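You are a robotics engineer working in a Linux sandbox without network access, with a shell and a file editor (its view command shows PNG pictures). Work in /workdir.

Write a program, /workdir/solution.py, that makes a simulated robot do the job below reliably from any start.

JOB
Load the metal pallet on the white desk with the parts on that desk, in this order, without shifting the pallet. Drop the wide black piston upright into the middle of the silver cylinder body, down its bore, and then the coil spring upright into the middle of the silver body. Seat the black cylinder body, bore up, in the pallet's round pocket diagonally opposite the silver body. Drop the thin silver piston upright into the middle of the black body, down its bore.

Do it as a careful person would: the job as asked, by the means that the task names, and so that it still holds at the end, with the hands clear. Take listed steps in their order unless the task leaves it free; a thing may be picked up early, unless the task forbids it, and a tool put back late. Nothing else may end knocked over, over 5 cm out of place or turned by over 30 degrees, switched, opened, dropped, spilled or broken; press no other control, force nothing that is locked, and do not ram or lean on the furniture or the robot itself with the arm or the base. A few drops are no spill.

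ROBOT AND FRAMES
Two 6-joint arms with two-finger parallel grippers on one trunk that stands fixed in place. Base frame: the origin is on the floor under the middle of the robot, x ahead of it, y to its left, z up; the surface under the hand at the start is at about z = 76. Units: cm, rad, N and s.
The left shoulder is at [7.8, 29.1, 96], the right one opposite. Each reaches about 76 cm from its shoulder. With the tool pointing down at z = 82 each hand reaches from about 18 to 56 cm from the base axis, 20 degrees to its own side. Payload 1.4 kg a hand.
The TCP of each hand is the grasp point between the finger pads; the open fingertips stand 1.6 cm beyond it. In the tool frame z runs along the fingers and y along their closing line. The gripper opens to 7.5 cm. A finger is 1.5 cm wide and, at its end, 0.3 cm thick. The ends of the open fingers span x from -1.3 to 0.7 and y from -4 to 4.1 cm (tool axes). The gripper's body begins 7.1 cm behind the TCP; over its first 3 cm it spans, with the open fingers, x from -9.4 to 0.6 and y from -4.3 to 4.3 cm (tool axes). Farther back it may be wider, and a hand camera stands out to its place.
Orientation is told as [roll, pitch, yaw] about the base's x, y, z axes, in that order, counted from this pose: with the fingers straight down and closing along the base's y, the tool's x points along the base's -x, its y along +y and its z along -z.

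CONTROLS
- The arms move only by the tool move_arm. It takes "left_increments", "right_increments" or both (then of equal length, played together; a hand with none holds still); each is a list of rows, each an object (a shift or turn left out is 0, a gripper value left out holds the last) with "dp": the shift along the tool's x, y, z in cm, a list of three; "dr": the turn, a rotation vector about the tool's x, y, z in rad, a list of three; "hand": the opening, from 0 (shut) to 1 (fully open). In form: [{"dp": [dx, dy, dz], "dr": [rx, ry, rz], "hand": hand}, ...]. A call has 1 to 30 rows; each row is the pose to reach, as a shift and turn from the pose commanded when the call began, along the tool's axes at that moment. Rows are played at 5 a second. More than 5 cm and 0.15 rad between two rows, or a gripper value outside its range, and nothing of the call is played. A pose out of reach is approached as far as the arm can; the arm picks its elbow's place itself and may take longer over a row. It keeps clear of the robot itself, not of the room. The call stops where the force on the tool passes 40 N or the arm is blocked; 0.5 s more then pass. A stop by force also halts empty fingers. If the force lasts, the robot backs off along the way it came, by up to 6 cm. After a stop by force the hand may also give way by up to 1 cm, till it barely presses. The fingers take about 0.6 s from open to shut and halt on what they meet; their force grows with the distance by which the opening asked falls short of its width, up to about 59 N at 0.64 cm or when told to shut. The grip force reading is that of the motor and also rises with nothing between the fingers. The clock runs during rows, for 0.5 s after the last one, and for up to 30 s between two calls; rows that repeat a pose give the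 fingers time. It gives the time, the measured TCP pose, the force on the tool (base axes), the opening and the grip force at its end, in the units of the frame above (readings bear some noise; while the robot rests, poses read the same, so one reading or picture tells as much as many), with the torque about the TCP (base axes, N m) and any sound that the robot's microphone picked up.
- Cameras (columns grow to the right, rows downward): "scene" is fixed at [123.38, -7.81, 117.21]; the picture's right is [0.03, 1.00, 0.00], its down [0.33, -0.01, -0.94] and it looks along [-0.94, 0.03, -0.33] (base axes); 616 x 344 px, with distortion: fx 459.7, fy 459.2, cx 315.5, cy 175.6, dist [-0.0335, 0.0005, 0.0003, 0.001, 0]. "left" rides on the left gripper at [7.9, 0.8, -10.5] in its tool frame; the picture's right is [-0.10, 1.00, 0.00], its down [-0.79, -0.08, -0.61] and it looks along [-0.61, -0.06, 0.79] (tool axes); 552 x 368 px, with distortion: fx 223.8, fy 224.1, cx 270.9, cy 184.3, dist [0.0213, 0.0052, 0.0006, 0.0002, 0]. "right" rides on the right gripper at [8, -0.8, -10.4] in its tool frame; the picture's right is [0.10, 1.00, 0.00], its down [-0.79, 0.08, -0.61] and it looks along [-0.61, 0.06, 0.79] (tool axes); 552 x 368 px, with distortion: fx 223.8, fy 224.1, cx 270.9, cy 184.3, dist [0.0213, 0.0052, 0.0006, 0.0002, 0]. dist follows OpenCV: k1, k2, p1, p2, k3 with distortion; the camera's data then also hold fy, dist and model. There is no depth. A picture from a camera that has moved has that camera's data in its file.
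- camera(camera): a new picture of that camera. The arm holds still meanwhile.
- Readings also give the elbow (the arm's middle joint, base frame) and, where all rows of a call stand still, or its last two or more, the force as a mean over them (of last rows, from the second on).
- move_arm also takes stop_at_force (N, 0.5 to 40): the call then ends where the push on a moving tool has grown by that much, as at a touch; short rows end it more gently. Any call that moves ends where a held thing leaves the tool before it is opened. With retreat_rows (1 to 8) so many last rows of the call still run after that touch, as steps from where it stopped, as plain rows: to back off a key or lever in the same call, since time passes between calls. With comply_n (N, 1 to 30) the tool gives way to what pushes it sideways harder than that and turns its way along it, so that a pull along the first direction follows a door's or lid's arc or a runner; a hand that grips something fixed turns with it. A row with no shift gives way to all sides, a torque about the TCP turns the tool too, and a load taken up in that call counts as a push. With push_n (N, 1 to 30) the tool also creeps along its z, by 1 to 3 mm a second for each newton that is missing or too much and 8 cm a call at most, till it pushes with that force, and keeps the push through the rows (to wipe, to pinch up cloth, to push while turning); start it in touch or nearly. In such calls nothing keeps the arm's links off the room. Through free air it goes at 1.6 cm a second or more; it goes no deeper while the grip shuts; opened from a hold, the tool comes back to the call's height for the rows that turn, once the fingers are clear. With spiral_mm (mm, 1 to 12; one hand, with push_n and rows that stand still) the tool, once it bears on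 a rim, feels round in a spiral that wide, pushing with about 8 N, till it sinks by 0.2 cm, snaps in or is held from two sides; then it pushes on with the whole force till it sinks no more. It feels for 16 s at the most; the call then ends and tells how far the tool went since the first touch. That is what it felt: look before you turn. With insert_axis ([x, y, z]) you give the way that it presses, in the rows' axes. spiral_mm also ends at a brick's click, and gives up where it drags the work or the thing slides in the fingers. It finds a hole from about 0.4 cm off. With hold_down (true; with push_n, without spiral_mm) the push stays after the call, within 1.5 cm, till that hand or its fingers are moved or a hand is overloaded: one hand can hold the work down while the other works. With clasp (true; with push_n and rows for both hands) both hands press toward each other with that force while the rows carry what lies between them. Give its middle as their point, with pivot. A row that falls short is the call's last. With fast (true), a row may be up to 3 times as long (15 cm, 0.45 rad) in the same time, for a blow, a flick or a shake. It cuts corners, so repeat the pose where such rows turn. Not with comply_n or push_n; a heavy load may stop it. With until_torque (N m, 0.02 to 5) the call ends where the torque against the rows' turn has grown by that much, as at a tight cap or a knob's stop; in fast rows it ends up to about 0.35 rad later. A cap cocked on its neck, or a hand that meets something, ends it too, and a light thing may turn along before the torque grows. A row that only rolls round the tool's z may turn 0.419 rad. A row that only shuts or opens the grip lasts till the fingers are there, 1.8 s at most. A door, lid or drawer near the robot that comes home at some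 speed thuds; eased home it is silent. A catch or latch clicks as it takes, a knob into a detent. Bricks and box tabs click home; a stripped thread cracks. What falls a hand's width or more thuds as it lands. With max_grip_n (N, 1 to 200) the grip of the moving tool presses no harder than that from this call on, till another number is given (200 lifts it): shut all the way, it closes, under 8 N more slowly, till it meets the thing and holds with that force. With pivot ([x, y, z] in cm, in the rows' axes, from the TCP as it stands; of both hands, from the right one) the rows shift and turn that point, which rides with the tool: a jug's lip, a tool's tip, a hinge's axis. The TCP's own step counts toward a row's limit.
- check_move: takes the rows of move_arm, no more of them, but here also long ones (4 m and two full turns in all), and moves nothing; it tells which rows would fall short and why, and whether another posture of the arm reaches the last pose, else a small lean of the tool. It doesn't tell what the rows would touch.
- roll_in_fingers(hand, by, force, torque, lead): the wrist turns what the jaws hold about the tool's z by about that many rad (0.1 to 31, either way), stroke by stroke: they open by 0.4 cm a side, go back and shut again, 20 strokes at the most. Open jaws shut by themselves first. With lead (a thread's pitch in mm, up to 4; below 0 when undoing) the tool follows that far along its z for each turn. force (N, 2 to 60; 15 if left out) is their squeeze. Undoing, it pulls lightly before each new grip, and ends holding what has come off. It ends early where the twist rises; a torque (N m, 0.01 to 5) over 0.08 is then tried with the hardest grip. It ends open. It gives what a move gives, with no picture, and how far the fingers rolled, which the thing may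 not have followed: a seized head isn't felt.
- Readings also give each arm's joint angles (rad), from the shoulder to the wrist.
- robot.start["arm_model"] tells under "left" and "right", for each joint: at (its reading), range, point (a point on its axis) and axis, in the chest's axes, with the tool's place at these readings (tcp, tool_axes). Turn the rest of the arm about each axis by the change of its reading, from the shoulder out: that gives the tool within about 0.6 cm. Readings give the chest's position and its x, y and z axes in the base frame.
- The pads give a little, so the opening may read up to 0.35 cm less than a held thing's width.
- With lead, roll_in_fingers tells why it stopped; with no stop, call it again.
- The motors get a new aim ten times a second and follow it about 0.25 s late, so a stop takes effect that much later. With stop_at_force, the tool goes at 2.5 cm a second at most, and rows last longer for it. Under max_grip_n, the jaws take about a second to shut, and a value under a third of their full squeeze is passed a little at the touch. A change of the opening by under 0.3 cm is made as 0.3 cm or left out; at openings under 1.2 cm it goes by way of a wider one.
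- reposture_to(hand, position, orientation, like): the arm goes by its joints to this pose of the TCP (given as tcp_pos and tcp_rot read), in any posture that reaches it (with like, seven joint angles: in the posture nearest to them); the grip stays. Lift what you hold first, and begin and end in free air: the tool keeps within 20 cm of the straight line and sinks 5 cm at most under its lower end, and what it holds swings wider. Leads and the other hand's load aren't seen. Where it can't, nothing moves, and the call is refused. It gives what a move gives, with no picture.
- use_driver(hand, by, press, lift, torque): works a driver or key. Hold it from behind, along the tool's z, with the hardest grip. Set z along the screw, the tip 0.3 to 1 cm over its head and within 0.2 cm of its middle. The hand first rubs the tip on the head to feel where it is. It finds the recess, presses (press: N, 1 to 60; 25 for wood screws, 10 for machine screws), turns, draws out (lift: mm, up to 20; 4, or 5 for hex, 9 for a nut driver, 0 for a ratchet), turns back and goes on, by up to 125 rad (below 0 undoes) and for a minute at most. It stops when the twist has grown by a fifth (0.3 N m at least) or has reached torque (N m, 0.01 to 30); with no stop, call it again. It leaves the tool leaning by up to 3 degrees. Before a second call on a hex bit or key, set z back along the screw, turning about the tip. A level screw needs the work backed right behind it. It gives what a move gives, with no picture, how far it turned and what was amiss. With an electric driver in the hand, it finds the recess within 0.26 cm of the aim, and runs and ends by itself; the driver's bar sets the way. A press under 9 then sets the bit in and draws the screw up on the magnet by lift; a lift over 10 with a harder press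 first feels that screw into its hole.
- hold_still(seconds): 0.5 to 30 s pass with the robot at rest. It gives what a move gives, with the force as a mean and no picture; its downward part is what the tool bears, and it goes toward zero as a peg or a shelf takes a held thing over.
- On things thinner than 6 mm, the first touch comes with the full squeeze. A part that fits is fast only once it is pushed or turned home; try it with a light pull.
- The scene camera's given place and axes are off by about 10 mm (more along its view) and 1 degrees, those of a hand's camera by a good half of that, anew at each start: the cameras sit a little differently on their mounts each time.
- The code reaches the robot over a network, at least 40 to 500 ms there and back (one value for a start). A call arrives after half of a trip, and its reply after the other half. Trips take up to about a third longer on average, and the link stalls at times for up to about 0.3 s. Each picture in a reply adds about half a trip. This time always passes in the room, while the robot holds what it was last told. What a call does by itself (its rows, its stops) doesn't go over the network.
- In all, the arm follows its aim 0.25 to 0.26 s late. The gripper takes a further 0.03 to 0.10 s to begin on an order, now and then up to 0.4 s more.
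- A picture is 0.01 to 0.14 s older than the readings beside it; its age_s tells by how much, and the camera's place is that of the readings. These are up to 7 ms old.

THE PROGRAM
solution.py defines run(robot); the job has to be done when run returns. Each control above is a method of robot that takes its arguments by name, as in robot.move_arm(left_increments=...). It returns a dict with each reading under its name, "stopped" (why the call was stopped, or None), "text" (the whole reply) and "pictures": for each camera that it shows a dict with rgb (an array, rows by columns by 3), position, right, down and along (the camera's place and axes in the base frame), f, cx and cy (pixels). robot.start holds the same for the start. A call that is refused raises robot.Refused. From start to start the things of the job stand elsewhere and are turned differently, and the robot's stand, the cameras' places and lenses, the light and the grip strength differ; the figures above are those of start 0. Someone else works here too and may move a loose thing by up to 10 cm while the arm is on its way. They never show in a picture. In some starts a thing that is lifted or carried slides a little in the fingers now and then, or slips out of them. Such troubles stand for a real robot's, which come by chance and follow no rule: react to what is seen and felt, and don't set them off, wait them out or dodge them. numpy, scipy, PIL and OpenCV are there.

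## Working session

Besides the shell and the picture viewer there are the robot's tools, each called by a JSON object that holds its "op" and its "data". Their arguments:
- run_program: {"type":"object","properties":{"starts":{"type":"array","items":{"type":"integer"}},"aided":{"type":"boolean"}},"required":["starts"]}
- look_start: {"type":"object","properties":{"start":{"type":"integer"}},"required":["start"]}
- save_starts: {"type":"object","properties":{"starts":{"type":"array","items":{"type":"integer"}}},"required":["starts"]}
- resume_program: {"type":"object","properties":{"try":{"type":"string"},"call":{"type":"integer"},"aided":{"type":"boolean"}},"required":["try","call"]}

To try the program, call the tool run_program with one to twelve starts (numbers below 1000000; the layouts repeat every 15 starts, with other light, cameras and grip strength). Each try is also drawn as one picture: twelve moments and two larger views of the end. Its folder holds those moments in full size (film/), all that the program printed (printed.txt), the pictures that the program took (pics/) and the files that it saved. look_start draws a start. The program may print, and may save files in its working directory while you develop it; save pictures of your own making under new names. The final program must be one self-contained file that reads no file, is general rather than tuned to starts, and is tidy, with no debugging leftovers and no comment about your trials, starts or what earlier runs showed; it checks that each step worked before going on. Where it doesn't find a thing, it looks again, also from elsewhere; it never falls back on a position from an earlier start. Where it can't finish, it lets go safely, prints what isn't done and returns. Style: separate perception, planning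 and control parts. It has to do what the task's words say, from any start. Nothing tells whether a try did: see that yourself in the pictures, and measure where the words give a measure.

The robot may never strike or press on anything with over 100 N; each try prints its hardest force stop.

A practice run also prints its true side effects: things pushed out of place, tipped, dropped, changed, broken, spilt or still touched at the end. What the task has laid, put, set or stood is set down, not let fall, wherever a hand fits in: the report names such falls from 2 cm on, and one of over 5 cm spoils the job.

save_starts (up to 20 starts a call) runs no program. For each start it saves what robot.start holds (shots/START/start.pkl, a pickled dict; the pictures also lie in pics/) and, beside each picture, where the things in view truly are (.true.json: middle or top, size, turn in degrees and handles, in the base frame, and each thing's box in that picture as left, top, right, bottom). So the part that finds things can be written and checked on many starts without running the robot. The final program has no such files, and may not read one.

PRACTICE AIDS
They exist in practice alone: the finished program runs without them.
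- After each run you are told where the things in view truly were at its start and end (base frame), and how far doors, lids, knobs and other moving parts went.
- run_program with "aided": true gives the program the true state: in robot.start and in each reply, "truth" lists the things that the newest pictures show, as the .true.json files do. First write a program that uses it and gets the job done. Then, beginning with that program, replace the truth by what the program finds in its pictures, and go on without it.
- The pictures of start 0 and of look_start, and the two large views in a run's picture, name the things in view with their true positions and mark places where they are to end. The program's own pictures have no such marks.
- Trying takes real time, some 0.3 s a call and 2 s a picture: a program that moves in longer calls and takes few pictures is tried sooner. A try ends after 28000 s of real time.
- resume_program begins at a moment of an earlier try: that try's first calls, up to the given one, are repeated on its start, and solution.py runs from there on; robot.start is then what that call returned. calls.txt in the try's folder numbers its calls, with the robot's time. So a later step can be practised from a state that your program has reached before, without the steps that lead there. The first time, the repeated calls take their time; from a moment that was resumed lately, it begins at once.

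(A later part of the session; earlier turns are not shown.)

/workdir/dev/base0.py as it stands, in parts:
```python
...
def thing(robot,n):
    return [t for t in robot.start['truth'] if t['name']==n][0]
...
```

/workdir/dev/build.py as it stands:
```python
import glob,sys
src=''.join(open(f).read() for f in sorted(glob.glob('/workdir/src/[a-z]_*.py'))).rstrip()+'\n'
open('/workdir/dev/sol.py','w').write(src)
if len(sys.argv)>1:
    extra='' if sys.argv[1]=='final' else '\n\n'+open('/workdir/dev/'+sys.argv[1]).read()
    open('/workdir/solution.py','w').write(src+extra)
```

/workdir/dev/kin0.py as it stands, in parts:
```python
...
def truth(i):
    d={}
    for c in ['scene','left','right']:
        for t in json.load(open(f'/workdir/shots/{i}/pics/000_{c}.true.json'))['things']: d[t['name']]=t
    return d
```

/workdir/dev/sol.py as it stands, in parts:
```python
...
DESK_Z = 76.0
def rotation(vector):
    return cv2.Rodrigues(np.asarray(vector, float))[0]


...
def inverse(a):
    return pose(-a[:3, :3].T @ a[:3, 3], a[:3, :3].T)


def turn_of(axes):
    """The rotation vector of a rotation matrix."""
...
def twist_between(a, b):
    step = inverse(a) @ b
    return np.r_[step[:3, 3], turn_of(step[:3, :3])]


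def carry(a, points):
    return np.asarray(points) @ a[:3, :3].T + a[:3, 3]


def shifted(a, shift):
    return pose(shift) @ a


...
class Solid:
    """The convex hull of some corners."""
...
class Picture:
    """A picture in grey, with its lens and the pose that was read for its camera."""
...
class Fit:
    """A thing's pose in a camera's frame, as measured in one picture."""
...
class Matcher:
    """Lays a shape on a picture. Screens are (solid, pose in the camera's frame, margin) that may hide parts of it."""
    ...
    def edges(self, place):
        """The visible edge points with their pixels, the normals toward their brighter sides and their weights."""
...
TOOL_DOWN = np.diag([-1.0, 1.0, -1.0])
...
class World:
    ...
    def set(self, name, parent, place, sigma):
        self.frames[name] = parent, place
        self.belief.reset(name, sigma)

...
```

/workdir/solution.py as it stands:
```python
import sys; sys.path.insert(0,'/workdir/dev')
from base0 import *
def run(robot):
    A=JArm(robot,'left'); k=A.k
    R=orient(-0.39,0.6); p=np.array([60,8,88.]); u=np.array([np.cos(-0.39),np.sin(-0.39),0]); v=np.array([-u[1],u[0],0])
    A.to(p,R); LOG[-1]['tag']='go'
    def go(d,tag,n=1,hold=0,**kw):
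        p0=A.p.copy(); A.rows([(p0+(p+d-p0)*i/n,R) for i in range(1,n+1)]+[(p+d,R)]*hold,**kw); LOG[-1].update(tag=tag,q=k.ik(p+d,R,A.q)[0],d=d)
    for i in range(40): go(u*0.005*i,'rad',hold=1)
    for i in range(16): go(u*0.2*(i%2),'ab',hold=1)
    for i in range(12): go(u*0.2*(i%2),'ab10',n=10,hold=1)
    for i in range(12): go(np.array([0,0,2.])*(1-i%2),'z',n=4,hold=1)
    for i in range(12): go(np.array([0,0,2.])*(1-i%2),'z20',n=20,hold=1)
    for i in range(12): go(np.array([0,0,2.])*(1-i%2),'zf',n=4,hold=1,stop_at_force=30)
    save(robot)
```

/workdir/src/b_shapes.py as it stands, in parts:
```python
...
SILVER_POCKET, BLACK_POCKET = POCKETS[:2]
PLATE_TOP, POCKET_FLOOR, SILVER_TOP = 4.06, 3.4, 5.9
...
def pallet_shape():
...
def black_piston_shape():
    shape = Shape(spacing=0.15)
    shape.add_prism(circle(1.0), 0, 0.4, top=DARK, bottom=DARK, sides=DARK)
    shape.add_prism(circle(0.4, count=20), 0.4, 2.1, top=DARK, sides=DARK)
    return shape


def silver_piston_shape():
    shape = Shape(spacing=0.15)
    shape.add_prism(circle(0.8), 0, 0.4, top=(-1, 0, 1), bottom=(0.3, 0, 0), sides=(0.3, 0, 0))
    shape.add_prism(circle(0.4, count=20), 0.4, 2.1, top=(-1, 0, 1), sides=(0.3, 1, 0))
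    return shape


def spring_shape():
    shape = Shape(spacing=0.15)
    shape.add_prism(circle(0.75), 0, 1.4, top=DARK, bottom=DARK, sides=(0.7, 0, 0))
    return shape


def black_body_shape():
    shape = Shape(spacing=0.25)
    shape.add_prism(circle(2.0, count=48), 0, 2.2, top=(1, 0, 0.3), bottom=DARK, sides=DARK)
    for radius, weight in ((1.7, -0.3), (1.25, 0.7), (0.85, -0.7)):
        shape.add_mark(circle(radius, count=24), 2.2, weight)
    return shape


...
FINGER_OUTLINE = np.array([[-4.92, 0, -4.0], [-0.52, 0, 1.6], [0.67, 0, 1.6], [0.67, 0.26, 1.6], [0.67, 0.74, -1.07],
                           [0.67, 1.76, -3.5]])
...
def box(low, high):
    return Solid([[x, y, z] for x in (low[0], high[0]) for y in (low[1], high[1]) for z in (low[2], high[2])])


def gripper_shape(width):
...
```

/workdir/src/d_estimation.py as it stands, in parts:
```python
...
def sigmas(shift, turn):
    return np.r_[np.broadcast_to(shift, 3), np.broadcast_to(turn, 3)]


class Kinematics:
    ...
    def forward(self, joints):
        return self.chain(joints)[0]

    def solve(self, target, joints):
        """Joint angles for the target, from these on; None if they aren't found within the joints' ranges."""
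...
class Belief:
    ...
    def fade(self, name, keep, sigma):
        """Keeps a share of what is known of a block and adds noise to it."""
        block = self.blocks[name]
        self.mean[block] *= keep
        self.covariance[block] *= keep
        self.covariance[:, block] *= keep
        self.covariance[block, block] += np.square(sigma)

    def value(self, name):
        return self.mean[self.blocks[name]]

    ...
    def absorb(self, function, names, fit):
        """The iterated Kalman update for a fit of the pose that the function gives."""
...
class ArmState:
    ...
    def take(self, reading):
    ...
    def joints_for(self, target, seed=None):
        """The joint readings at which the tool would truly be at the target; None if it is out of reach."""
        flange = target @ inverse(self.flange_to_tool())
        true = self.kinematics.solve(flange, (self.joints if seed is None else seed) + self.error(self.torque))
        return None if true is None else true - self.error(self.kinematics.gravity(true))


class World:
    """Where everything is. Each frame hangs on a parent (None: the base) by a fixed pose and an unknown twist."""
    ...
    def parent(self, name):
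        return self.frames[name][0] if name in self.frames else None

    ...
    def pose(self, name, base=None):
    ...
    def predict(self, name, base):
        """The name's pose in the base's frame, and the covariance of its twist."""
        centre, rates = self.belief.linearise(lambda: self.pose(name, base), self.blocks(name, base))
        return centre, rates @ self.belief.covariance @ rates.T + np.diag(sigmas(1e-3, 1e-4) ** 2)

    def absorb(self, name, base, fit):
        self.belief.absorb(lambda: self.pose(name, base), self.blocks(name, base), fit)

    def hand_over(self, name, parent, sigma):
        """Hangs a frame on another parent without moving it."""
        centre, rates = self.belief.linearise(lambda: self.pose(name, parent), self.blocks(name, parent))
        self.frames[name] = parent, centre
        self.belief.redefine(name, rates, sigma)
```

```bash
cd /workdir/src; cat >> b_shapes.py <<'E'
@dataclass(eq=False)
class Thing:
    name: str
    shape: Shape
    radius: float
    height: float
    clarity: float              # the least quality of a fit that counts as seeing it
    grip_width: float = 0.0     # its thickness between the pads
    grip_height: float = 0.0    # of the fingertips over its foot
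    squeeze: float = 0.0


PALLET = Thing("pallet", pallet_shape(), 10.2, SILVER_TOP, 0.45)
WIDE_PISTON = Thing("wide black piston", black_piston_shape(), 1.0, 2.1, 0.45, 0.8, 0.95, 20)
SPRING = Thing("coil spring", spring_shape(), 0.75, 1.4, 0.35, 1.5, 0.6, 12)
BLACK_BODY = Thing("black cylinder body", black_body_shape(), 2.0, 2.2, 0.45, 4.0, 1.05, 25)
THIN_PISTON = Thing("thin silver piston", silver_piston_shape(), 0.8, 2.1, 0.35, 0.8, 0.95, 20)
PARTS = (WIDE_PISTON, SPRING, BLACK_BODY, THIN_PISTON)


@dataclass
class Step:
    """A part and the round hole that it goes into. The hole's place and heights are told in its host's frame."""
    part: Thing
    host: Thing
    centre: np.ndarray
    rim: float
    floor: float
    depth: float    # how far below the rim the part is let go
    tilt: float     # by which it enters


STEPS = (Step(WIDE_PISTON, PALLET, SILVER_POCKET, SILVER_TOP, 3.6, 0.6, 0.13),
         Step(SPRING, PALLET, SILVER_POCKET, SILVER_TOP, 4.0, 0.4, 0.0),
         Step(BLACK_BODY, PALLET, BLACK_POCKET, PLATE_TOP, POCKET_FLOOR, 0.6, 0.07),
         Step(THIN_PISTON, BLACK_BODY, np.zeros(2), 2.2, 0.2, 0.6, 0.13))


E
cat > e_planning.py <<'E'
# ======================================================================================================================
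# Planning
# ======================================================================================================================

FULL_OPENING = 7.5
PAD_POINT = np.array([-0.05, 0, 1.0])    # where a part's axis is to cross the pads
CAMERA_BLOCK = box((6.6, -2.2, -13.0), (9.4, 2.2, -10.0))
PARKED = np.array([0.1, 0.2, 1.5, 1.3, 1.57, 0])


def attitude(heading, pitch):
    """The tool's axes with the closing line level and the fingers leaning toward the heading by the pitch."""
    return rotation(heading * Z) @ rotation(-pitch * Y) @ TOOL_DOWN


def heading_of(tool):
    return np.arctan2(-tool[0, 1], tool[1, 1])


def level(heading):
    return np.array([np.cos(heading), np.sin(heading), 0])


def bearing(arm, point):
    return np.arctan2(*(point - arm.kinematics.points[0])[1::-1])


def grip_pose(part, foot, heading, pitch):
    axes = attitude(heading, pitch)
    tip_drop = (axes @ (PAD_POINT - FINGER_OUTLINE[1:3]).T)[2].max()
    return pose(foot + (part.grip_height + tip_drop) * Z - axes @ PAD_POINT, axes)


def opening_for(part):
    return min(FULL_OPENING, part.grip_width + 2.0)


def between(a, b, share):
    return pose(a[:3, 3] + share * (b[:3, 3] - a[:3, 3]), a[:3, :3] @ rotation(share * turn_of(a[:3, :3].T @ b[:3, :3])))


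def comfortable(arm, target, seed=None):
    """Joint readings for the target that keep off the joints' limits and off a straight elbow, or None."""
    if seed is None:
        seed = np.array([-bearing(arm, target[:3, 3]), 0.9, 1.3, 0.5, 1.57, 0])
    joints = arm.joints_for(target, seed)
    if joints is None or joints[2] < 0.45:
        return None
    return joints if ((joints > arm.kinematics.low + 0.04) & (joints < arm.kinematics.high - 0.04)).all() else None


class Clearance:
    """How near a hand comes to the desk and to some things."""

    def __init__(self, world, things, width):
        shape = gripper_shape(width)
        self.hand = shape.solids + [CAMERA_BLOCK]
        self.probes = np.vstack([shape.edges[::2, :3]] + [solid.corners for solid in self.hand])
        self.obstacles = [Solid(carry(world.pose(thing), solid.corners)) for thing in things for solid in thing.shape.solids]
        self.corners = np.vstack([solid.corners for solid in self.obstacles])

    def at(self, tool):
        probes, corners = carry(tool, self.probes), carry(inverse(tool), self.corners)
        return min([probes[:, 2].min() - DESK_Z] + [solid.distance(probes).min() for solid in self.obstacles]
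                   + [solid.distance(corners).min() for solid in self.hand])

    def hides(self, eye, point):
        return any(solid.entry(eye, point[None], 0.2)[0] < 1 for solid in self.obstacles)


@dataclass
class Plan:
    cost: float
    side: str
    pitch: float
    pick_heading: float
    place_heading: float
    tilt: float


def posture_cost(arm, tool, clearance, lift):
    """How ill an arm suits a pose that it comes down to from some way above; inf if it can't or mustn't be there."""
    low = comfortable(arm, tool)
    high = None if low is None else comfortable(arm, shifted(tool, lift * Z), low)
    if high is None:
        return np.inf
    gap = min(clearance.at(tool), clearance.at(shifted(tool, 1.5 * Z)))
    if gap < 0.15:
        return np.inf
    return 4 * max(0, 1.15 - min(low[2], high[2])) ** 2 + 6 * max(0, 0.6 - gap)


def best_heading(arm, point, cost_of):
    costs = []
    for swing in (0, 0.2, -0.2, 0.4, -0.4, 0.65, -0.65, 0.9, -0.9, 1.2, -1.2):
        if costs and min(costs)[0] <= 0.5 * swing ** 2:
            break
        heading = bearing(arm, point) + swing
        costs.append((cost_of(heading) + 0.5 * swing ** 2, heading))
    return min(costs)


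def entry_pose(held, mouth, heading, tilt):
    """The tool's pose that puts the held part's foot at the mouth, leaning by the tilt toward the heading's opposite."""
    axis = held[:3, 2]
    upright = attitude(heading, np.arctan2(-axis[0], -axis[2]))
    axes = rotation(tilt * np.cross(level(heading), Z)) @ upright
    return pose(mouth - axes @ held[:3, 3], axes)


def plan_transfer(world, part, mouth, tilt, others):
    """The arm, pitch and headings with which to take a standing part to the mouth of a hole; None if there are none."""
    foot = world.pose(part)[:3, 3]
    picking, placing = Clearance(world, others, opening_for(part)), Clearance(world, others, part.grip_width + 1)
    best = Plan(np.inf, "", 0, 0, 0, 0)
    for pitch in np.radians([15, 20, 10, 25, 5, 30, 35, 39, 43, 46, 49, 52]):
        held = inverse(grip_pose(part, np.zeros(3), 0, pitch))
        for side, arm in world.arms.items():
            def pick_cost(heading):
                tool = grip_pose(part, foot, heading, pitch)
                hidden = picking.hides(carry(tool, world.pose((side, "camera"), side)[:3, 3]), foot + 0.3 * Z)
                return posture_cost(arm, tool, picking, 6.0) + 1.5 * hidden

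            cost = 2 * (pitch - 0.25) ** 2
            if cost < best.cost:
                extra, pick_heading = best_heading(arm, foot, pick_cost)
                cost += extra
            for lean in {tilt, -tilt}:
                if cost < best.cost:
                    extra, place_heading = best_heading(arm, mouth, lambda heading: posture_cost(
                        arm, entry_pose(held, mouth, heading, lean), placing, 3.0))
                    if cost + extra < best.cost:
                        best = Plan(cost + extra, side, pitch, pick_heading, place_heading, lean)
    return best if best.side else None


def viewpoint(world, side, point, swing, elevation, distance, floor):
    """Joint readings from which the hand's camera sees the point below the fingers, about as asked; or None."""
    arm = world.arms[side]
    heading = bearing(arm, point) + swing
    eye_in_tool = world.pose((side, "camera"), side)[:3, 3]
    for retreat in range(12):
        angle, away = elevation - 0.04 * retreat, distance + 0.8 * retreat
        axes = attitude(heading, 1.22 - angle)
        eye = point + away * (np.sin(angle) * Z - np.cos(angle) * level(heading))
        tool = pose(eye - axes @ eye_in_tool, axes)
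        joints = comfortable(arm, shifted(tool, max(0, floor - tool[2, 3]) * Z))
        if joints is not None:
            return joints
    return None


E
cat > f_control.py <<'E'
# ======================================================================================================================
# Control
# ======================================================================================================================

class Trouble(Exception):
    """Something went wrong that the step at hand can't put right."""


class Hand:
    """Drives one arm. Its joints trail their command by their friction, so each is led by that much."""
    FRICTION = np.array([3, 13, 8, 5.5, 5.5, 5.5]) / 1000

    def __init__(self, robot, world, side):
        self.robot, self.world, self.side, self.arm = robot, world, side, world.arms[side]
        self.command, self.aim = self.arm.read_pose, self.arm.joints
        self.bias = np.zeros(6)

    def tool(self):
        return self.arm.tool()

    def play(self, path, width=None, **options):
        """Sends the joints along a path of commands, in rows that are as short as the robot wants them."""
        poses, last = [], self.aim
        for joints in path:
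            start, end = self.arm.kinematics.forward(last), self.arm.kinematics.forward(joints)
            step = twist_between(start, end)
            count = 1 + int(max(np.linalg.norm(step[:3]) / 3.0, np.linalg.norm(step[3:]) / 0.1, np.abs(joints - last).max() / 0.1))
            poses += [self.arm.kinematics.forward(last + (joints - last) * (i + 1) / count) for i in range(count)]
            last = joints
        for first in range(0, len(poses), 30):
            twists = [twist_between(self.command, target) for target in poses[first:first + 30]]
            rows = [{"dp": twist[:3].tolist(), "dr": twist[3:].tolist()} for twist in twists]
            if width is not None:
                rows[0]["hand"] = float(np.clip(width / FULL_OPENING, 0, 1))
            reading = self.robot.move_arm(**{self.side + "_increments": rows}, **options)
            for arm in self.world.arms.values():
                arm.take(reading)
            self.command = poses[first:first + 30][-1]
            if reading["stopped"] or any("out of reach" in key for key in reading):
                self.command, self.aim, self.bias = self.arm.read_pose, self.arm.joints, np.zeros(6)
                raise Trouble(f"the {self.side} arm was stopped: {reading['stopped'] or 'out of reach'}")
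        self.aim = last
        return reading

    def set_width(self, width, **options):
        return self.play([self.aim] * 3, width, **options)

    def follow(self, path, width=None, learn=True):
        """Takes the joints' readings along a path."""
        here = self.arm.joints_for(self.tool())
        commands, lead = [], np.clip(self.aim - self.bias - here, -self.FRICTION, self.FRICTION)
        for start, end in zip([here] + path, path):
            drive = np.clip((end - start) / 0.0015, -1, 1)
            lead = drive * self.FRICTION + (1 - np.abs(drive)) * 0.5 * lead
            commands.append(end + self.bias + lead)
        reading = self.play(commands + commands[-1:], width)
        if learn:
            self.bias += 0.5 * np.abs(drive) * np.clip(path[-1] - self.arm.joints_for(self.tool()), -0.02, 0.02)
        return reading

    def line(self, targets, step):
        path, start = [], self.tool()
        for target in targets:
            twist = twist_between(start, target)
            count = 1 + int(max(np.linalg.norm(twist[:3]) / step, np.linalg.norm(twist[3:]) / 0.08))
            for i in range(count):
                joints = self.arm.joints_for(between(start, target, (i + 1) / count), path[-1] if path else None)
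                if joints is None:
                    raise Trouble(f"the {self.side} arm can't reach its aim")
                path.append(joints)
            start = target
        return path

    def go(self, *targets, step=1.5, width=None):
        """Takes the tool along straight lines."""
        return self.follow(self.line(targets, step), width)

    def settle(self, target, tolerance, tries=5):
        """Corrects the tool's place until it is within the tolerances (ahead, sideways, up) of the target."""
        for _ in range(tries):
            miss = rotation(-heading_of(target) * Z) @ (target[:3, 3] - self.tool()[:3, 3])
            if (np.abs(miss) < tolerance).all():
                return True
            self.go(target)
        return False

    def travel(self, joints, floor, width=None):
        """Goes to a far posture by the joints, keeping the tool and its camera above the floor on the way."""
        path, here = [], self.arm.joints
        count = 2 + int(np.abs(joints - here).max() / 0.1)
        ends = [self.arm.kinematics.forward(end)[2, 3] for end in (here, joints)]
        if ends[0] < floor - 1:
            self.go(shifted(self.tool(), (floor - ends[0]) * Z))
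            here = self.arm.joints
        for share in np.linspace(0, 1, count + 1)[1:]:
            point = here + share * (joints - here)
            tool = self.arm.kinematics.forward(point)
            lack = min(floor, ends[1]) - tool[2, 3]
            raised = self.arm.kinematics.solve(shifted(tool, lack * Z), point) if lack > 0.3 else None
            path.append(point if raised is None else raised)
        return self.follow(path, width)

    def park(self):
        outward = -1 if self.side == "left" else 1
        self.travel(PARKED * [outward, 1, 1, 1, 1, 1], DESK_Z + 12)


E
cat > g_job.py <<'E'
# ======================================================================================================================
# Watching
# ======================================================================================================================

STANDING = sigmas([0.5, 0.5, 0.01], [0.003, 0.003, 1e-4])
NUDGED = sigmas([0.4, 0.4, 1e-3], [1e-4, 1e-4, 1e-4])
SLID = sigmas([0.2, 0.02, 0.2], [0.01, 0.08, 1e-4])
SAFE_HEIGHT = DESK_Z + 11


def evidence(fit, guess, covariance):
    """The log likelihood, but for a constant, of a fit under a prediction."""
    pull = fit.pull + fit.information @ twist_between(guess, fit.pose)
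    return 0.5 * (pull @ np.linalg.solve(fit.information + np.linalg.inv(covariance), pull)
                  - np.linalg.slogdet(np.eye(6) + covariance @ fit.information)[1])


class Watcher:
    """Takes pictures and keeps the world up to date with them."""

    def __init__(self, robot, world):
        self.robot, self.world = robot, world
        self.known = []

    def snap(self, source):
        return Picture(self.robot.camera(camera=source)["pictures"][source])

    def screens(self, source, thing):
        camera, screens = (source, "camera"), []
        if source in self.world.arms:
            place, covariance = self.world.predict(source, camera)
            margin = 0.08 + 1.5 * np.sqrt(covariance[1, 1])
            screens += [(solid, place, margin) for solid in gripper_shape(self.world.arms[source].width).solids]
        for other in self.known:
            if other is not thing and self.world.parent(thing) is not other:
                screens += [(solid, self.world.pose(other, camera), 0.1) for solid in other.shape.solids]
        return screens

    def check_mount(self, side, picture):
        guess, covariance = self.world.predict(side, (side, "camera"))
        fit = Matcher(picture, gripper_shape(self.world.arms[side].width)).fit(guess, covariance)
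        if fit.quality > 0.6:
            self.world.absorb(side, (side, "camera"), Fit(fit.pose, 0.3 * fit.information, 0.3 * fit.pull))
        return fit

    def track(self, source, picture, thing, slack=None):
        """Measures a thing near where it is expected. With slack, it may have moved by about that much."""
        camera = (source, "camera")
        guess, covariance = self.world.predict(thing, camera)
        wide = covariance if slack is None else covariance + np.diag(slack ** 2)
        fit = Matcher(picture, thing.shape, self.screens(source, thing)).fit(guess, 2 * wide)
        if fit.quality >= thing.clarity:
            if slack is not None and evidence(fit, guess, wide) - evidence(fit, guess, covariance) > 4:
                self.world.belief.fade(thing, 1.0, slack)
            self.world.absorb(thing, camera, fit)
        return fit

    def look(self, source, part=None):
        """Takes a picture and measures the pallet and the part in it. Tells whether the part was seen."""
        picture = self.snap(source)
        self.track(source, picture, PALLET)
        if part is None:
            return picture
        slack = SLID if self.world.parent(part) in self.world.arms else NUDGED
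        return self.track(source, picture, part, slack).quality >= part.clarity


# ======================================================================================================================
# The job
# ======================================================================================================================

class Job:
    def __init__(self, robot):
        self.world = World(robot.start)
        self.watcher = Watcher(robot, self.world)
        self.hands = {side: Hand(robot, self.world, side) for side in self.world.arms}
        self.active = None

    def use(self, side):
        """Gives the desk to one arm and parks the other."""
        if self.active != side:
            self.hands["left" if side == "right" else "right"].park()
            self.active = side
        return self.hands[side]

    def calibrate(self, side):
        hand = self.use(side)
        for swing, elevation, distance in ((0, 0.95, 32), (0.5, 0.9, 26), (-0.5, 0.9, 26), (0, 0.6, 22)):
            joints = viewpoint(self.world, side, carry(self.world.pose(PALLET), PLATE_TOP * Z), swing, elevation, distance, SAFE_HEIGHT)
            if joints is not None:
                hand.travel(joints, SAFE_HEIGHT, FULL_OPENING)
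                picture = self.watcher.snap(side)
                self.watcher.check_mount(side, picture)
                self.watcher.track(side, picture, PALLET)

    def mouth(self, step):
        return carry(self.world.pose(step.host), [*step.centre, step.rim])

    def pick(self, hand, part, plan):
        def grip():
            return grip_pose(part, self.world.pose(part)[:3, 3], plan.pick_heading, plan.pitch)

        hand.travel(comfortable(hand.arm, shifted(grip(), 6 * Z)), SAFE_HEIGHT, opening_for(part))
        self.watcher.look(hand.side, part)
        hand.go(shifted(grip(), 2.5 * Z))
        self.watcher.look(hand.side, part)
        hand.settle(shifted(grip(), 2.5 * Z), [0.15, 0.15, 0.5])
        hand.go(shifted(grip(), 0.1 * Z), step=0.6)
        self.watcher.look(hand.side, part)
        hand.settle(grip(), [0.12, 0.06, 0.12])
        hand.set_width(0, max_grip_n=part.squeeze)
        self.world.hand_over(part, hand.side, sigmas([0.03, 0.1, 0.02], [0.03, 0.015, 1e-4]))
        self.watcher.look(hand.side, part)
        hand.go(shifted(hand.tool(), 2 * Z), step=0.6)
        self.watcher.look(hand.side, part)

    def load(self, step):
        part, world = step.part, self.world
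        others = [thing for thing in self.watcher.known if thing is not part]
        plan = plan_transfer(world, part, self.mouth(step) - step.depth * Z, step.tilt, others)
        hand = self.use(plan.side)
        self.pick(hand, part, plan)
        self.insert(hand, step, plan)

    def insert(self, hand, step, plan):
        part, world = step.part, self.world
        low_side = -np.sign(plan.tilt) * level(plan.place_heading)

        def entry(height, aside):
            return entry_pose(world.pose(part, hand.side), self.mouth(step) + height * Z + aside * low_side, plan.place_heading, plan.tilt)

        rise = DESK_Z + 7.2 - world.pose(part)[2, 3]
        hand.go(shifted(hand.tool(), rise * Z), entry(DESK_Z + 7.2 - self.mouth(step)[2], -0.15))
        self.watcher.look(hand.side, part)
        hand.go(entry(0.5, -0.15), step=0.6)
        self.watcher.look(hand.side, part)
        hand.settle(entry(0.45, -0.15), [0.08, 0.04, 0.2])
        self.press_in(hand, step, plan, entry)
        self.watcher.look(hand.side, part)
        hand.set_width(part.grip_width + 1.0)
        world.set(part, step.host, pose([*step.centre, step.floor]), sigmas([0.04, 0.04, 0.02], 0.003))
        if part is not BLACK_BODY:
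            self.watcher.known.remove(part)
        hand.go(shifted(hand.tool(), 4 * Z), step=0.8)
        self.watcher.look(hand.side, BLACK_BODY if BLACK_BODY in (part, step.host) else None)

    def press_in(self, hand, step, plan, entry):
        heights = [0.2, 0.0, -0.2, -0.4, -0.6, -0.8, -1.0]
        asides = [-0.15, -0.15, -0.1, 0.0, 0.05, 0.1, 0.15]
        for height, aside in zip(heights, asides):
            hand.follow(hand.line([entry(height, aside)], 0.3)[-1:], learn=False)
            if self.world.pose(step.part)[2, 3] < self.mouth(step)[2] - step.depth + 0.1:
                break

    def survey(self):
        raise NotImplementedError

    def run(self):
        self.survey()
        for step in STEPS:
            self.load(step)
        self.hands[self.active].park()


def run(robot):
    Job(robot).run()
E
cd ../dev; cat > dbg.py <<'E'
# ---- development hooks
import pickle, time, sys, traceback
np.set_printoptions(linewidth=200,suppress=True,precision=2)
TN={WIDE_PISTON:'wide piston',SPRING:'coil spring',BLACK_BODY:'narrow-bore cylinder body',THIN_PISTON:'thin piston',PALLET:'workpiece pallet'}
REC=[];FITS=[];CUR={}
class Rec:
    def __init__(s,r): s.r=r; s.start=r.start; s.Refused=r.Refused; s.n=0; s.truth={t['name']:t for t in r.start.get('truth',[])}
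    def __getattr__(s,name):
        def f(**kw):
            r=getattr(s.r,name)(**kw); s.n+=1; REC.append((name,kw,r))
            if name=='camera': CUR['data']=r['pictures'][kw['camera']]; CUR['fresh']={t['name'] for t in r.get('truth',[])}; s.truth.update({t['name']:t for t in r.get('truth',[])})
            else: CUR['r']=r
            return r
        return f
def truth_pallet(T):
    c=np.array(T['workpiece pallet']['centre'],float); c[2]=76
    return pose(c,rotation(Z*np.radians(T['workpiece pallet']['yaw'])))
def wrap(cls,name):
    def deco(g):
        f=getattr(cls,name); setattr(cls,name,lambda s,*a,**k:g(f,s,*a,**k))
    return deco
def P_(*a): print('[%d]'%CUR['robot'].n,*a)
@wrap(Watcher,'track')
def _(f,s,source,picture,thing,slack=None):
    cam=(source,'camera'); g,S=s.world.predict(thing,cam); scr=s.screens(source,thing); par=s.world.parent(thing)
    before=s.world.pose(thing,par); fit=f(s,source,picture,thing,slack); d=twist_between(g,fit.pose)
    FITS.append(dict(n=CUR['robot'].n,data=CUR['data'],name=thing.name,guess=g,cov=S,pose=fit.pose,q=fit.quality,scr=[(a.corners,)+tuple(b) for a,*b in scr],held=par in s.world.arms,source=source,post=s.world.pose(thing,cam),cam=s.world.pose(cam),width=s.world.arms[source].width if source in s.world.arms else 0))
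    msg='%s %s q %.2f sup %.0f inn %s'%(source[0],thing.name[:11],fit.quality,fit.support,(d*sigmas(10,1000)).round(1))
    if thing is not PALLET:
        T=CUR['robot'].truth
        if par in s.world.arms:
            h,C=s.world.predict(thing,par); msg+=' held %s ax %s sd %s'%(h[:3,3],h[:3,2],np.sqrt(np.diag(C))[:5]*sigmas(10,1000)[:5])
        if TN[thing] in CUR.get('fresh',()):
            t=T[TN[thing]]; me=carry(s.world.pose(thing,PALLET),thing.height/2*Z); me=carry(truth_pallet(T),me)
            msg+=' err %s tilt %s/%.0f'%((me-t['centre'])*10,t['tilt'],np.degrees(np.arccos(min(1,s.world.pose(thing,PALLET)[2,2]))))
    if thing is not PALLET or fit.quality<.6 or CUR.get('v'): P_(msg)
    return fit
@wrap(Watcher,'check_mount')
def _(f,s,side,picture):
    fit=f(s,side,picture); CUR.get('v') and P_('mount',side,round(fit.quality,2),s.world.belief.value((side,'camera'))*sigmas(10,1000)); return fit
@wrap(Hand,'follow')
def _(f,s,path,*a,**k):
    r=f(s,path,*a,**k); t=s.arm.kinematics.forward(path[-1]); m=s.arm.kinematics.forward(s.arm.joints_for(s.tool()))
    msg='   go n %d miss %s'%(len(path),rotation(-heading_of(t)*Z)@(m[:3,3]-t[:3,3])*10)
    st=CUR.get('step')
    if st and s.world.parent(st.part)==s.side:
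        msg+=' foot %s F %s'%(rotation(-heading_of(t)*Z)@(s.world.pose(st.part)[:3,3]-CUR['job'].mouth(st))*10,r.get(s.side+'_mean force',r[s.side+'_contact_force']))
    if CUR.get('g'): P_(msg)
    return r
@wrap(Hand,'set_width')
def _(f,s,w,**k):
    r=f(s,w,**k); P_('width',w,'->',r[s.side+'_gripper_width'],r[s.side+'_grasp_force']); return r
@wrap(Job,'load')
def _(f,s,step): CUR['step']=step; P_('=====',step.part.name); return f(s,step)
_plan=plan_transfer
def plan_transfer(*a,**k):
    t=time.time(); p=_plan(*a,**k); P_(p and {k:(round(float(v),2) if not isinstance(v,str) else v) for k,v in p.__dict__.items()},'%.1fs'%(time.time()-t)); return p
def aided_survey(s):
    T=CUR['robot'].truth; rng=np.random.default_rng(0)
    s.world.set(PALLET,None,truth_pallet(T),sigmas([.5,.5,.1],[.002,.002,.03])); s.watcher.known.append(PALLET)
    s.calibrate('left'); s.calibrate('right')
    for p in PARTS:
        c=np.array(T[TN[p]]['centre']); c[2]=76
        c=carry(s.world.pose(PALLET)@inverse(truth_pallet(T)),c)
        s.world.set(p,None,pose(c),STANDING); s.world.hand_over(p,PALLET,sigmas(1e-3,1e-4)); s.world.set(p,PALLET,s.world.pose(p,PALLET),STANDING); s.world.hand_over(p,None,sigmas(1e-3,1e-4)); s.watcher.known.append(p)
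def main(robot,body):
    r=CUR['robot']=Rec(robot)
    try: body(r)
    except Exception: traceback.print_exc(file=sys.stdout)
    pickle.dump(dict(start=robot.start,rec=REC,fits=FITS),open('rec.pkl','wb'))
@wrap(Job,'__init__')
def _(f,s,robot): CUR['job']=s; f(s,robot)
E
cat dbg.py > x1.py; cat >> x1.py <<'E'
Job.survey=aided_survey; CUR['g']=1; CUR['v']=0
def run(robot): main(robot,lambda r:Job(r).run())
E
python build.py x1.py; cat > t4.py <<'E'
from dv import *
TN={WIDE_PISTON:'wide piston',SPRING:'coil spring',BLACK_BODY:'narrow-bore cylinder body',THIN_PISTON:'thin piston'}
from kin0 import truth
for i in range(15):
    st=pickle.load(open(f'../shots/{i}/start.pkl','rb')); W=World(st); T=truth(i); W.set(PALLET,None,truth_pallet(T.values()),STANDING); known=[PALLET]
    for p in PARTS: W.set(p,None,pose(T[TN[p]]['centre'][:2]+[76]),STANDING); known.append(p)
    o=[];t0=time.time()
    for s in STEPS:
        m=carry(W.pose(s.host),[*s.centre,s.rim-s.depth]); p=plan_transfer(W,s.part,m,s.tilt,[k for k in known if k is not s.part])
        a=p and W.arms[p.side]
        o.append('%s p%2.0f t%+.0f h%+.1f/%+.1f c%.2f'%(p.side[0],np.degrees(p.pitch),np.degrees(p.tilt),p.pick_heading-bearing(a,W.pose(s.part)[:3,3]),p.place_heading-bearing(a,m),p.cost) if p else 'NONE')
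        W.set(s.part,s.host,pose([*s.centre,s.floor]),STANDING)
        if s.part is not BLACK_BODY: known.remove(s.part)
    print(i,' | '.join(o),'%.0fs'%(time.time()-t0))
E
python t4.py
```

```text
0 r p39 t-7 h+0.0/+0.0 c1.79 | r p30 t+0 h+0.0/+0.0 c2.61 | l p39 t-4 h+0.0/+0.2 c1.24 | l p43 t-7 h+0.0/+0.0 c1.97 8s
1 r p35 t+7 h+0.0/+0.0 c2.05 | r p39 t+0 h+0.0/+0.0 c2.81 | r p52 t+4 h+0.0/+0.0 c3.13 | r p46 t+7 h+0.0/+0.0 c2.26 10s
2 r p30 t+7 h+0.0/+0.0 c1.96 | r p35 t+0 h+0.0/+0.0 c2.77 | l p46 t+4 h+0.0/+0.0 c1.60 | l p43 t+7 h+0.0/+0.0 c2.18 12s
3 r p43 t+7 h+0.0/+0.0 c2.18 | r p49 t+0 h+0.0/+0.0 c3.21 | l p46 t+4 h+0.0/-0.2 c1.66 | l p43 t+7 h+0.0/+0.0 c2.20 12s
4 r p35 t+7 h+0.0/+0.0 c2.02 | r p43 t+0 h+0.0/+0.0 c2.92 | l p52 t+4 h-0.2/-0.2 c5.22 | l p39 t+7 h+0.0/+0.0 c2.13 16s
5 r p25 t-7 h+0.0/+0.0 c1.35 | r p15 t+0 h+0.0/+0.0 c2.41 | l p35 t+4 h+0.0/+0.0 c1.28 | l p39 t+7 h+0.0/+0.0 c2.12 12s
6 r p35 t+7 h+0.0/+0.0 c2.05 | r p43 t+0 h+0.0/+0.0 c2.95 | r p52 t+4 h+0.0/+0.0 c1.86 | r p49 t+7 h+0.0/+0.0 c2.38 19s
7 r p35 t-7 h+0.0/+0.0 c1.62 | r p25 t+0 h+0.0/+0.0 c2.51 | l p39 t+4 h+0.0/+0.0 c1.36 | l p35 t+7 h+0.0/+0.0 c2.00 14s
8 r p20 t-7 h+0.0/+0.0 c1.21 | r p25 t+0 h-0.4/+0.0 c2.55 | l p35 t+4 h+0.0/+0.0 c1.28 | r p35 t-7 h+0.0/+0.0 c1.75 16s
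9 r p30 t+7 h+0.0/+0.0 c1.95 | r p39 t+0 h+0.0/+0.0 c2.77 | l p46 t+4 h+0.0/+0.0 c1.58 | l p43 t+7 h+0.0/+0.0 c2.16 21s
10 l p35 t+7 h+0.0/+0.0 c2.00 | r p30 t+0 h+0.0/+0.0 c2.59 | l p30 t+4 h+0.0/+0.0 c1.22 | l p30 t+7 h+0.0/+0.0 c1.95 17s
11 r p39 t+7 h+0.0/+0.0 c2.06 | r p43 t+0 h+0.0/+0.0 c3.00 | l p46 t+4 h+0.0/+0.2 c1.58 | l p43 t+7 h+0.0/+0.0 c2.14 20s
12 r p35 t+7 h+0.0/+0.0 c2.01 | r p43 t+0 h+0.0/+0.0 c2.91 | l p52 t+4 h-0.4/-0.2 c2.20 | l p39 t+7 h+0.0/+0.0 c2.08 16s
13 r p20 t-7 h+0.0/+0.0 c1.22 | r p30 t+0 h-0.9/+0.0 c2.95 | l p35 t+4 h+0.0/+0.0 c1.28 | r p35 t-7 h+0.0/+0.0 c1.77 15s
14 r p30 t+7 h+0.0/+0.0 c1.95 | r p35 t+0 h+0.0/+0.0 c2.72 | l p46 t+4 h+0.0/-0.2 c1.58 | l p39 t+7 h+0.0/+0.0 c2.06 16s
```

{"op": "run_program", "data": {"starts": [5], "aided": true}}

```text
start 5: the program ran to its end; ended at 188 s after 140 calls; force stops 0; side effects: none; picture: runs/008_start5/film.png
truly, at the start (base frame, cm): wide piston middle [48.9, 3.4, 77.0], turned -74.0 degrees; wide-bore cylinder body middle [52.3, -15.3, 80.7], turned 135.0 degrees; coil spring middle [36.9, -6.2, 76.7], turned -111.0 degrees; narrow-bore cylinder body middle [56.1, 12.5, 77.1], turned 17.0 degrees; pallet 04 front right pocket top [55.8, -2.5, 79.4], turned 135.0 degrees; thin piston middle [61.0, 4.0, 77.0], turned -153.0 degrees; workpiece pallet middle [54.0, -8.9, 78.0], turned 135.0 degrees; network plug middle [55.0, -27.3, 77.4], turned -139.0 degrees; laptop middle [41.2, -42.3, 77.2], turned -139.0 degrees; enter key middle [37.1, -49.8, 78.5], slid to -0.0 (shut 0.0, open 0.2)
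truly, at the end (base frame, cm): wide piston middle [52.3, -15.2, 80.8], turned -101.0 degrees; wide-bore cylinder body middle [52.3, -15.3, 80.7], turned 135.0 degrees; coil spring middle [52.4, -15.1, 80.9], turned -130.0 degrees; narrow-bore cylinder body middle [55.8, -2.5, 80.6], turned 2.0 degrees; pallet 04 front right pocket top [55.8, -2.5, 79.4], turned 135.0 degrees; thin piston middle [55.8, -2.6, 80.8], turned -117.0 degrees; laptop middle [41.2, -42.3, 77.2], turned -139.0 degrees; network plug middle [55.0, -27.3, 77.4], turned -139.0 degrees; enter key middle [37.1, -49.8, 78.5], slid to -0.0 (shut 0.0, open 0.2); workpiece pallet middle [54.0, -8.9, 78.0], turned 135.0 degrees; laptop lid middle [52.9, -55.8, 91.0], turned to 112.0 degrees (shut 0.0, open 130.0)
truly, parts that move: enter key slides from 0 (shut) to 2 (open) mm: -0 at the start, -0 to -0 on the way, -0 at the end; laptop lid turns from 0 (shut) to 130 (open) degrees: 112 at the start, 112 to 112 on the way, 112 at the end
s [0.23 0.02 0.44]
[116] width 0 -> 0.65 42.9
[117] l thin silver q 0.48 sup 44 inn [  -0.4    0.3    2.4  -63.7 -215.9    0.3] held [1.19 0.02 2.16] ax [-0.53 -0.04 -0.85] sd [ 0.67  0.4   0.6  19.34 26.82] err [-1.37 -0.13  1.32] tilt 0/12
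[118]    go n 4 miss [ 1.88 -0.51 -0.04] foot [ 21.71  81.05 -34.29] F [1.7, -0.9, -2.5]
[119] l thin silver q 0.48 sup 45 inn [  0.2  -0.1  -0.2 -13.5 -18.6   1.1] held [1.18 0.02 2.18] ax [-0.52 -0.04 -0.85] sd [ 0.56  0.33  0.53 15.77 20.9 ] err [-1.86  0.21  1.85] tilt 1/13
[120]    go n 10 miss [ 0.76 -0.04  0.07] foot [ 2.35  1.14 17.04] F [-5.6, 3.2, -0.5]
[121] l thin silver q 0.44 sup 48 inn [-0.  -0.4 -0.8  1.5 55.4  0.4] held [1.16 0.01 2.28] ax [-0.55 -0.03 -0.84] sd [ 0.47  0.27  0.43 13.4  17.33] err [-0.86 -0.03  1.21] tilt 4/7
[122]    go n 2 miss [-0.77  0.44 -1.65] foot [0.73 0.28 3.27] F [6.3, -2.4, 0.4]
[123] l thin silver q 0.57 sup 43 inn [ -0.3  -0.4  -1.5  18.  148.5  -0.6] held [ 1.27 -0.04  2.36] ax [-0.66  0.02 -0.76] sd [ 0.6   0.29  0.33 11.02 16.88] err [ 0.11 -0.64  0.22] tilt 3/1
[124]    go n 2 miss [-0.28  0.15 -1.46] foot [ 1.06 -0.68  3.05] F [4.0, -2.4, -1.1]
[125]    go n 1 miss [-0.29  0.75 -0.79] foot [ 1.21 -0.96  3.69] F [5.6, -4.2, -1.7]
[126]    go n 1 miss [ 0.28 -0.29  0.52] foot [1.76 0.63 5.03] F [-0.7, 0.8, -1.4]
[127]    go n 1 miss [ 0.8  -2.04  0.36] foot [ 2.34 -0.05  4.89] F [1.8, -0.6, -0.6]
[128]    go n 1 miss [0.79 0.58 1.63] foot [ 2.44 -0.85  3.78] F [0.8, 0.7, 1.9]
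[129]    go n 1 miss [0.09 0.23 1.56] foot [ 1.57 -1.06  1.53] F [-6.1, 3.6, 0.5]
[130]    go n 1 miss [1.23 0.11 2.57] foot [ 2.37 -0.03  0.69] F [0.5, -0.8, 0.8]
[131]    go n 1 miss [ 2.91 -0.65  4.  ] foot [3.19 0.5  0.28] F [2.4, -1.4, 1.7]
[132]    go n 1 miss [ 4.15 -0.03  5.85] foot [ 4.02 -0.21  0.15] F [2.9, -0.9, 2.4]
[133]    go n 1 miss [ 4.73 -0.5   7.95] foot [ 4.1  -0.99  0.26] F [4.3, -2.9, 2.3]
[134]    go n 1 miss [6.33 0.61 9.77] foot [ 5.42 -0.77  0.26] F [2.4, -2.2, 4.3]
[135] l pallet q 0.57 sup 169 inn [-0.   0.2  0.1 -0.7 -1.3  0.4]
[135] l thin silver q 0.62 sup 39 inn [  1.5  -0.5  -0.4  12.9 -16.5  -0.1] held [ 1.22 -0.03  2.43] ax [-0.66  0.01 -0.75] sd [ 0.5   0.26  0.3   9.43 13.18] err [ 0.1  -1.01 -0.52] tilt 7/10
[136] width 1.8 -> 1.85 0.1
[137]    go n 5 miss [-0.38 -1.31 -0.84]
[138] l black cylin q 0.51 sup 120 inn [-0.3 -0.2  0.2 -0.2 -0.3  0.1] err [-0.34 -0.3  -0.77] tilt 0/0
[139]    go n 1 miss [ 0.05 -0.02  1.38]
[140]    go n 13 miss [-0.42 -2.23  1.9 ]
```

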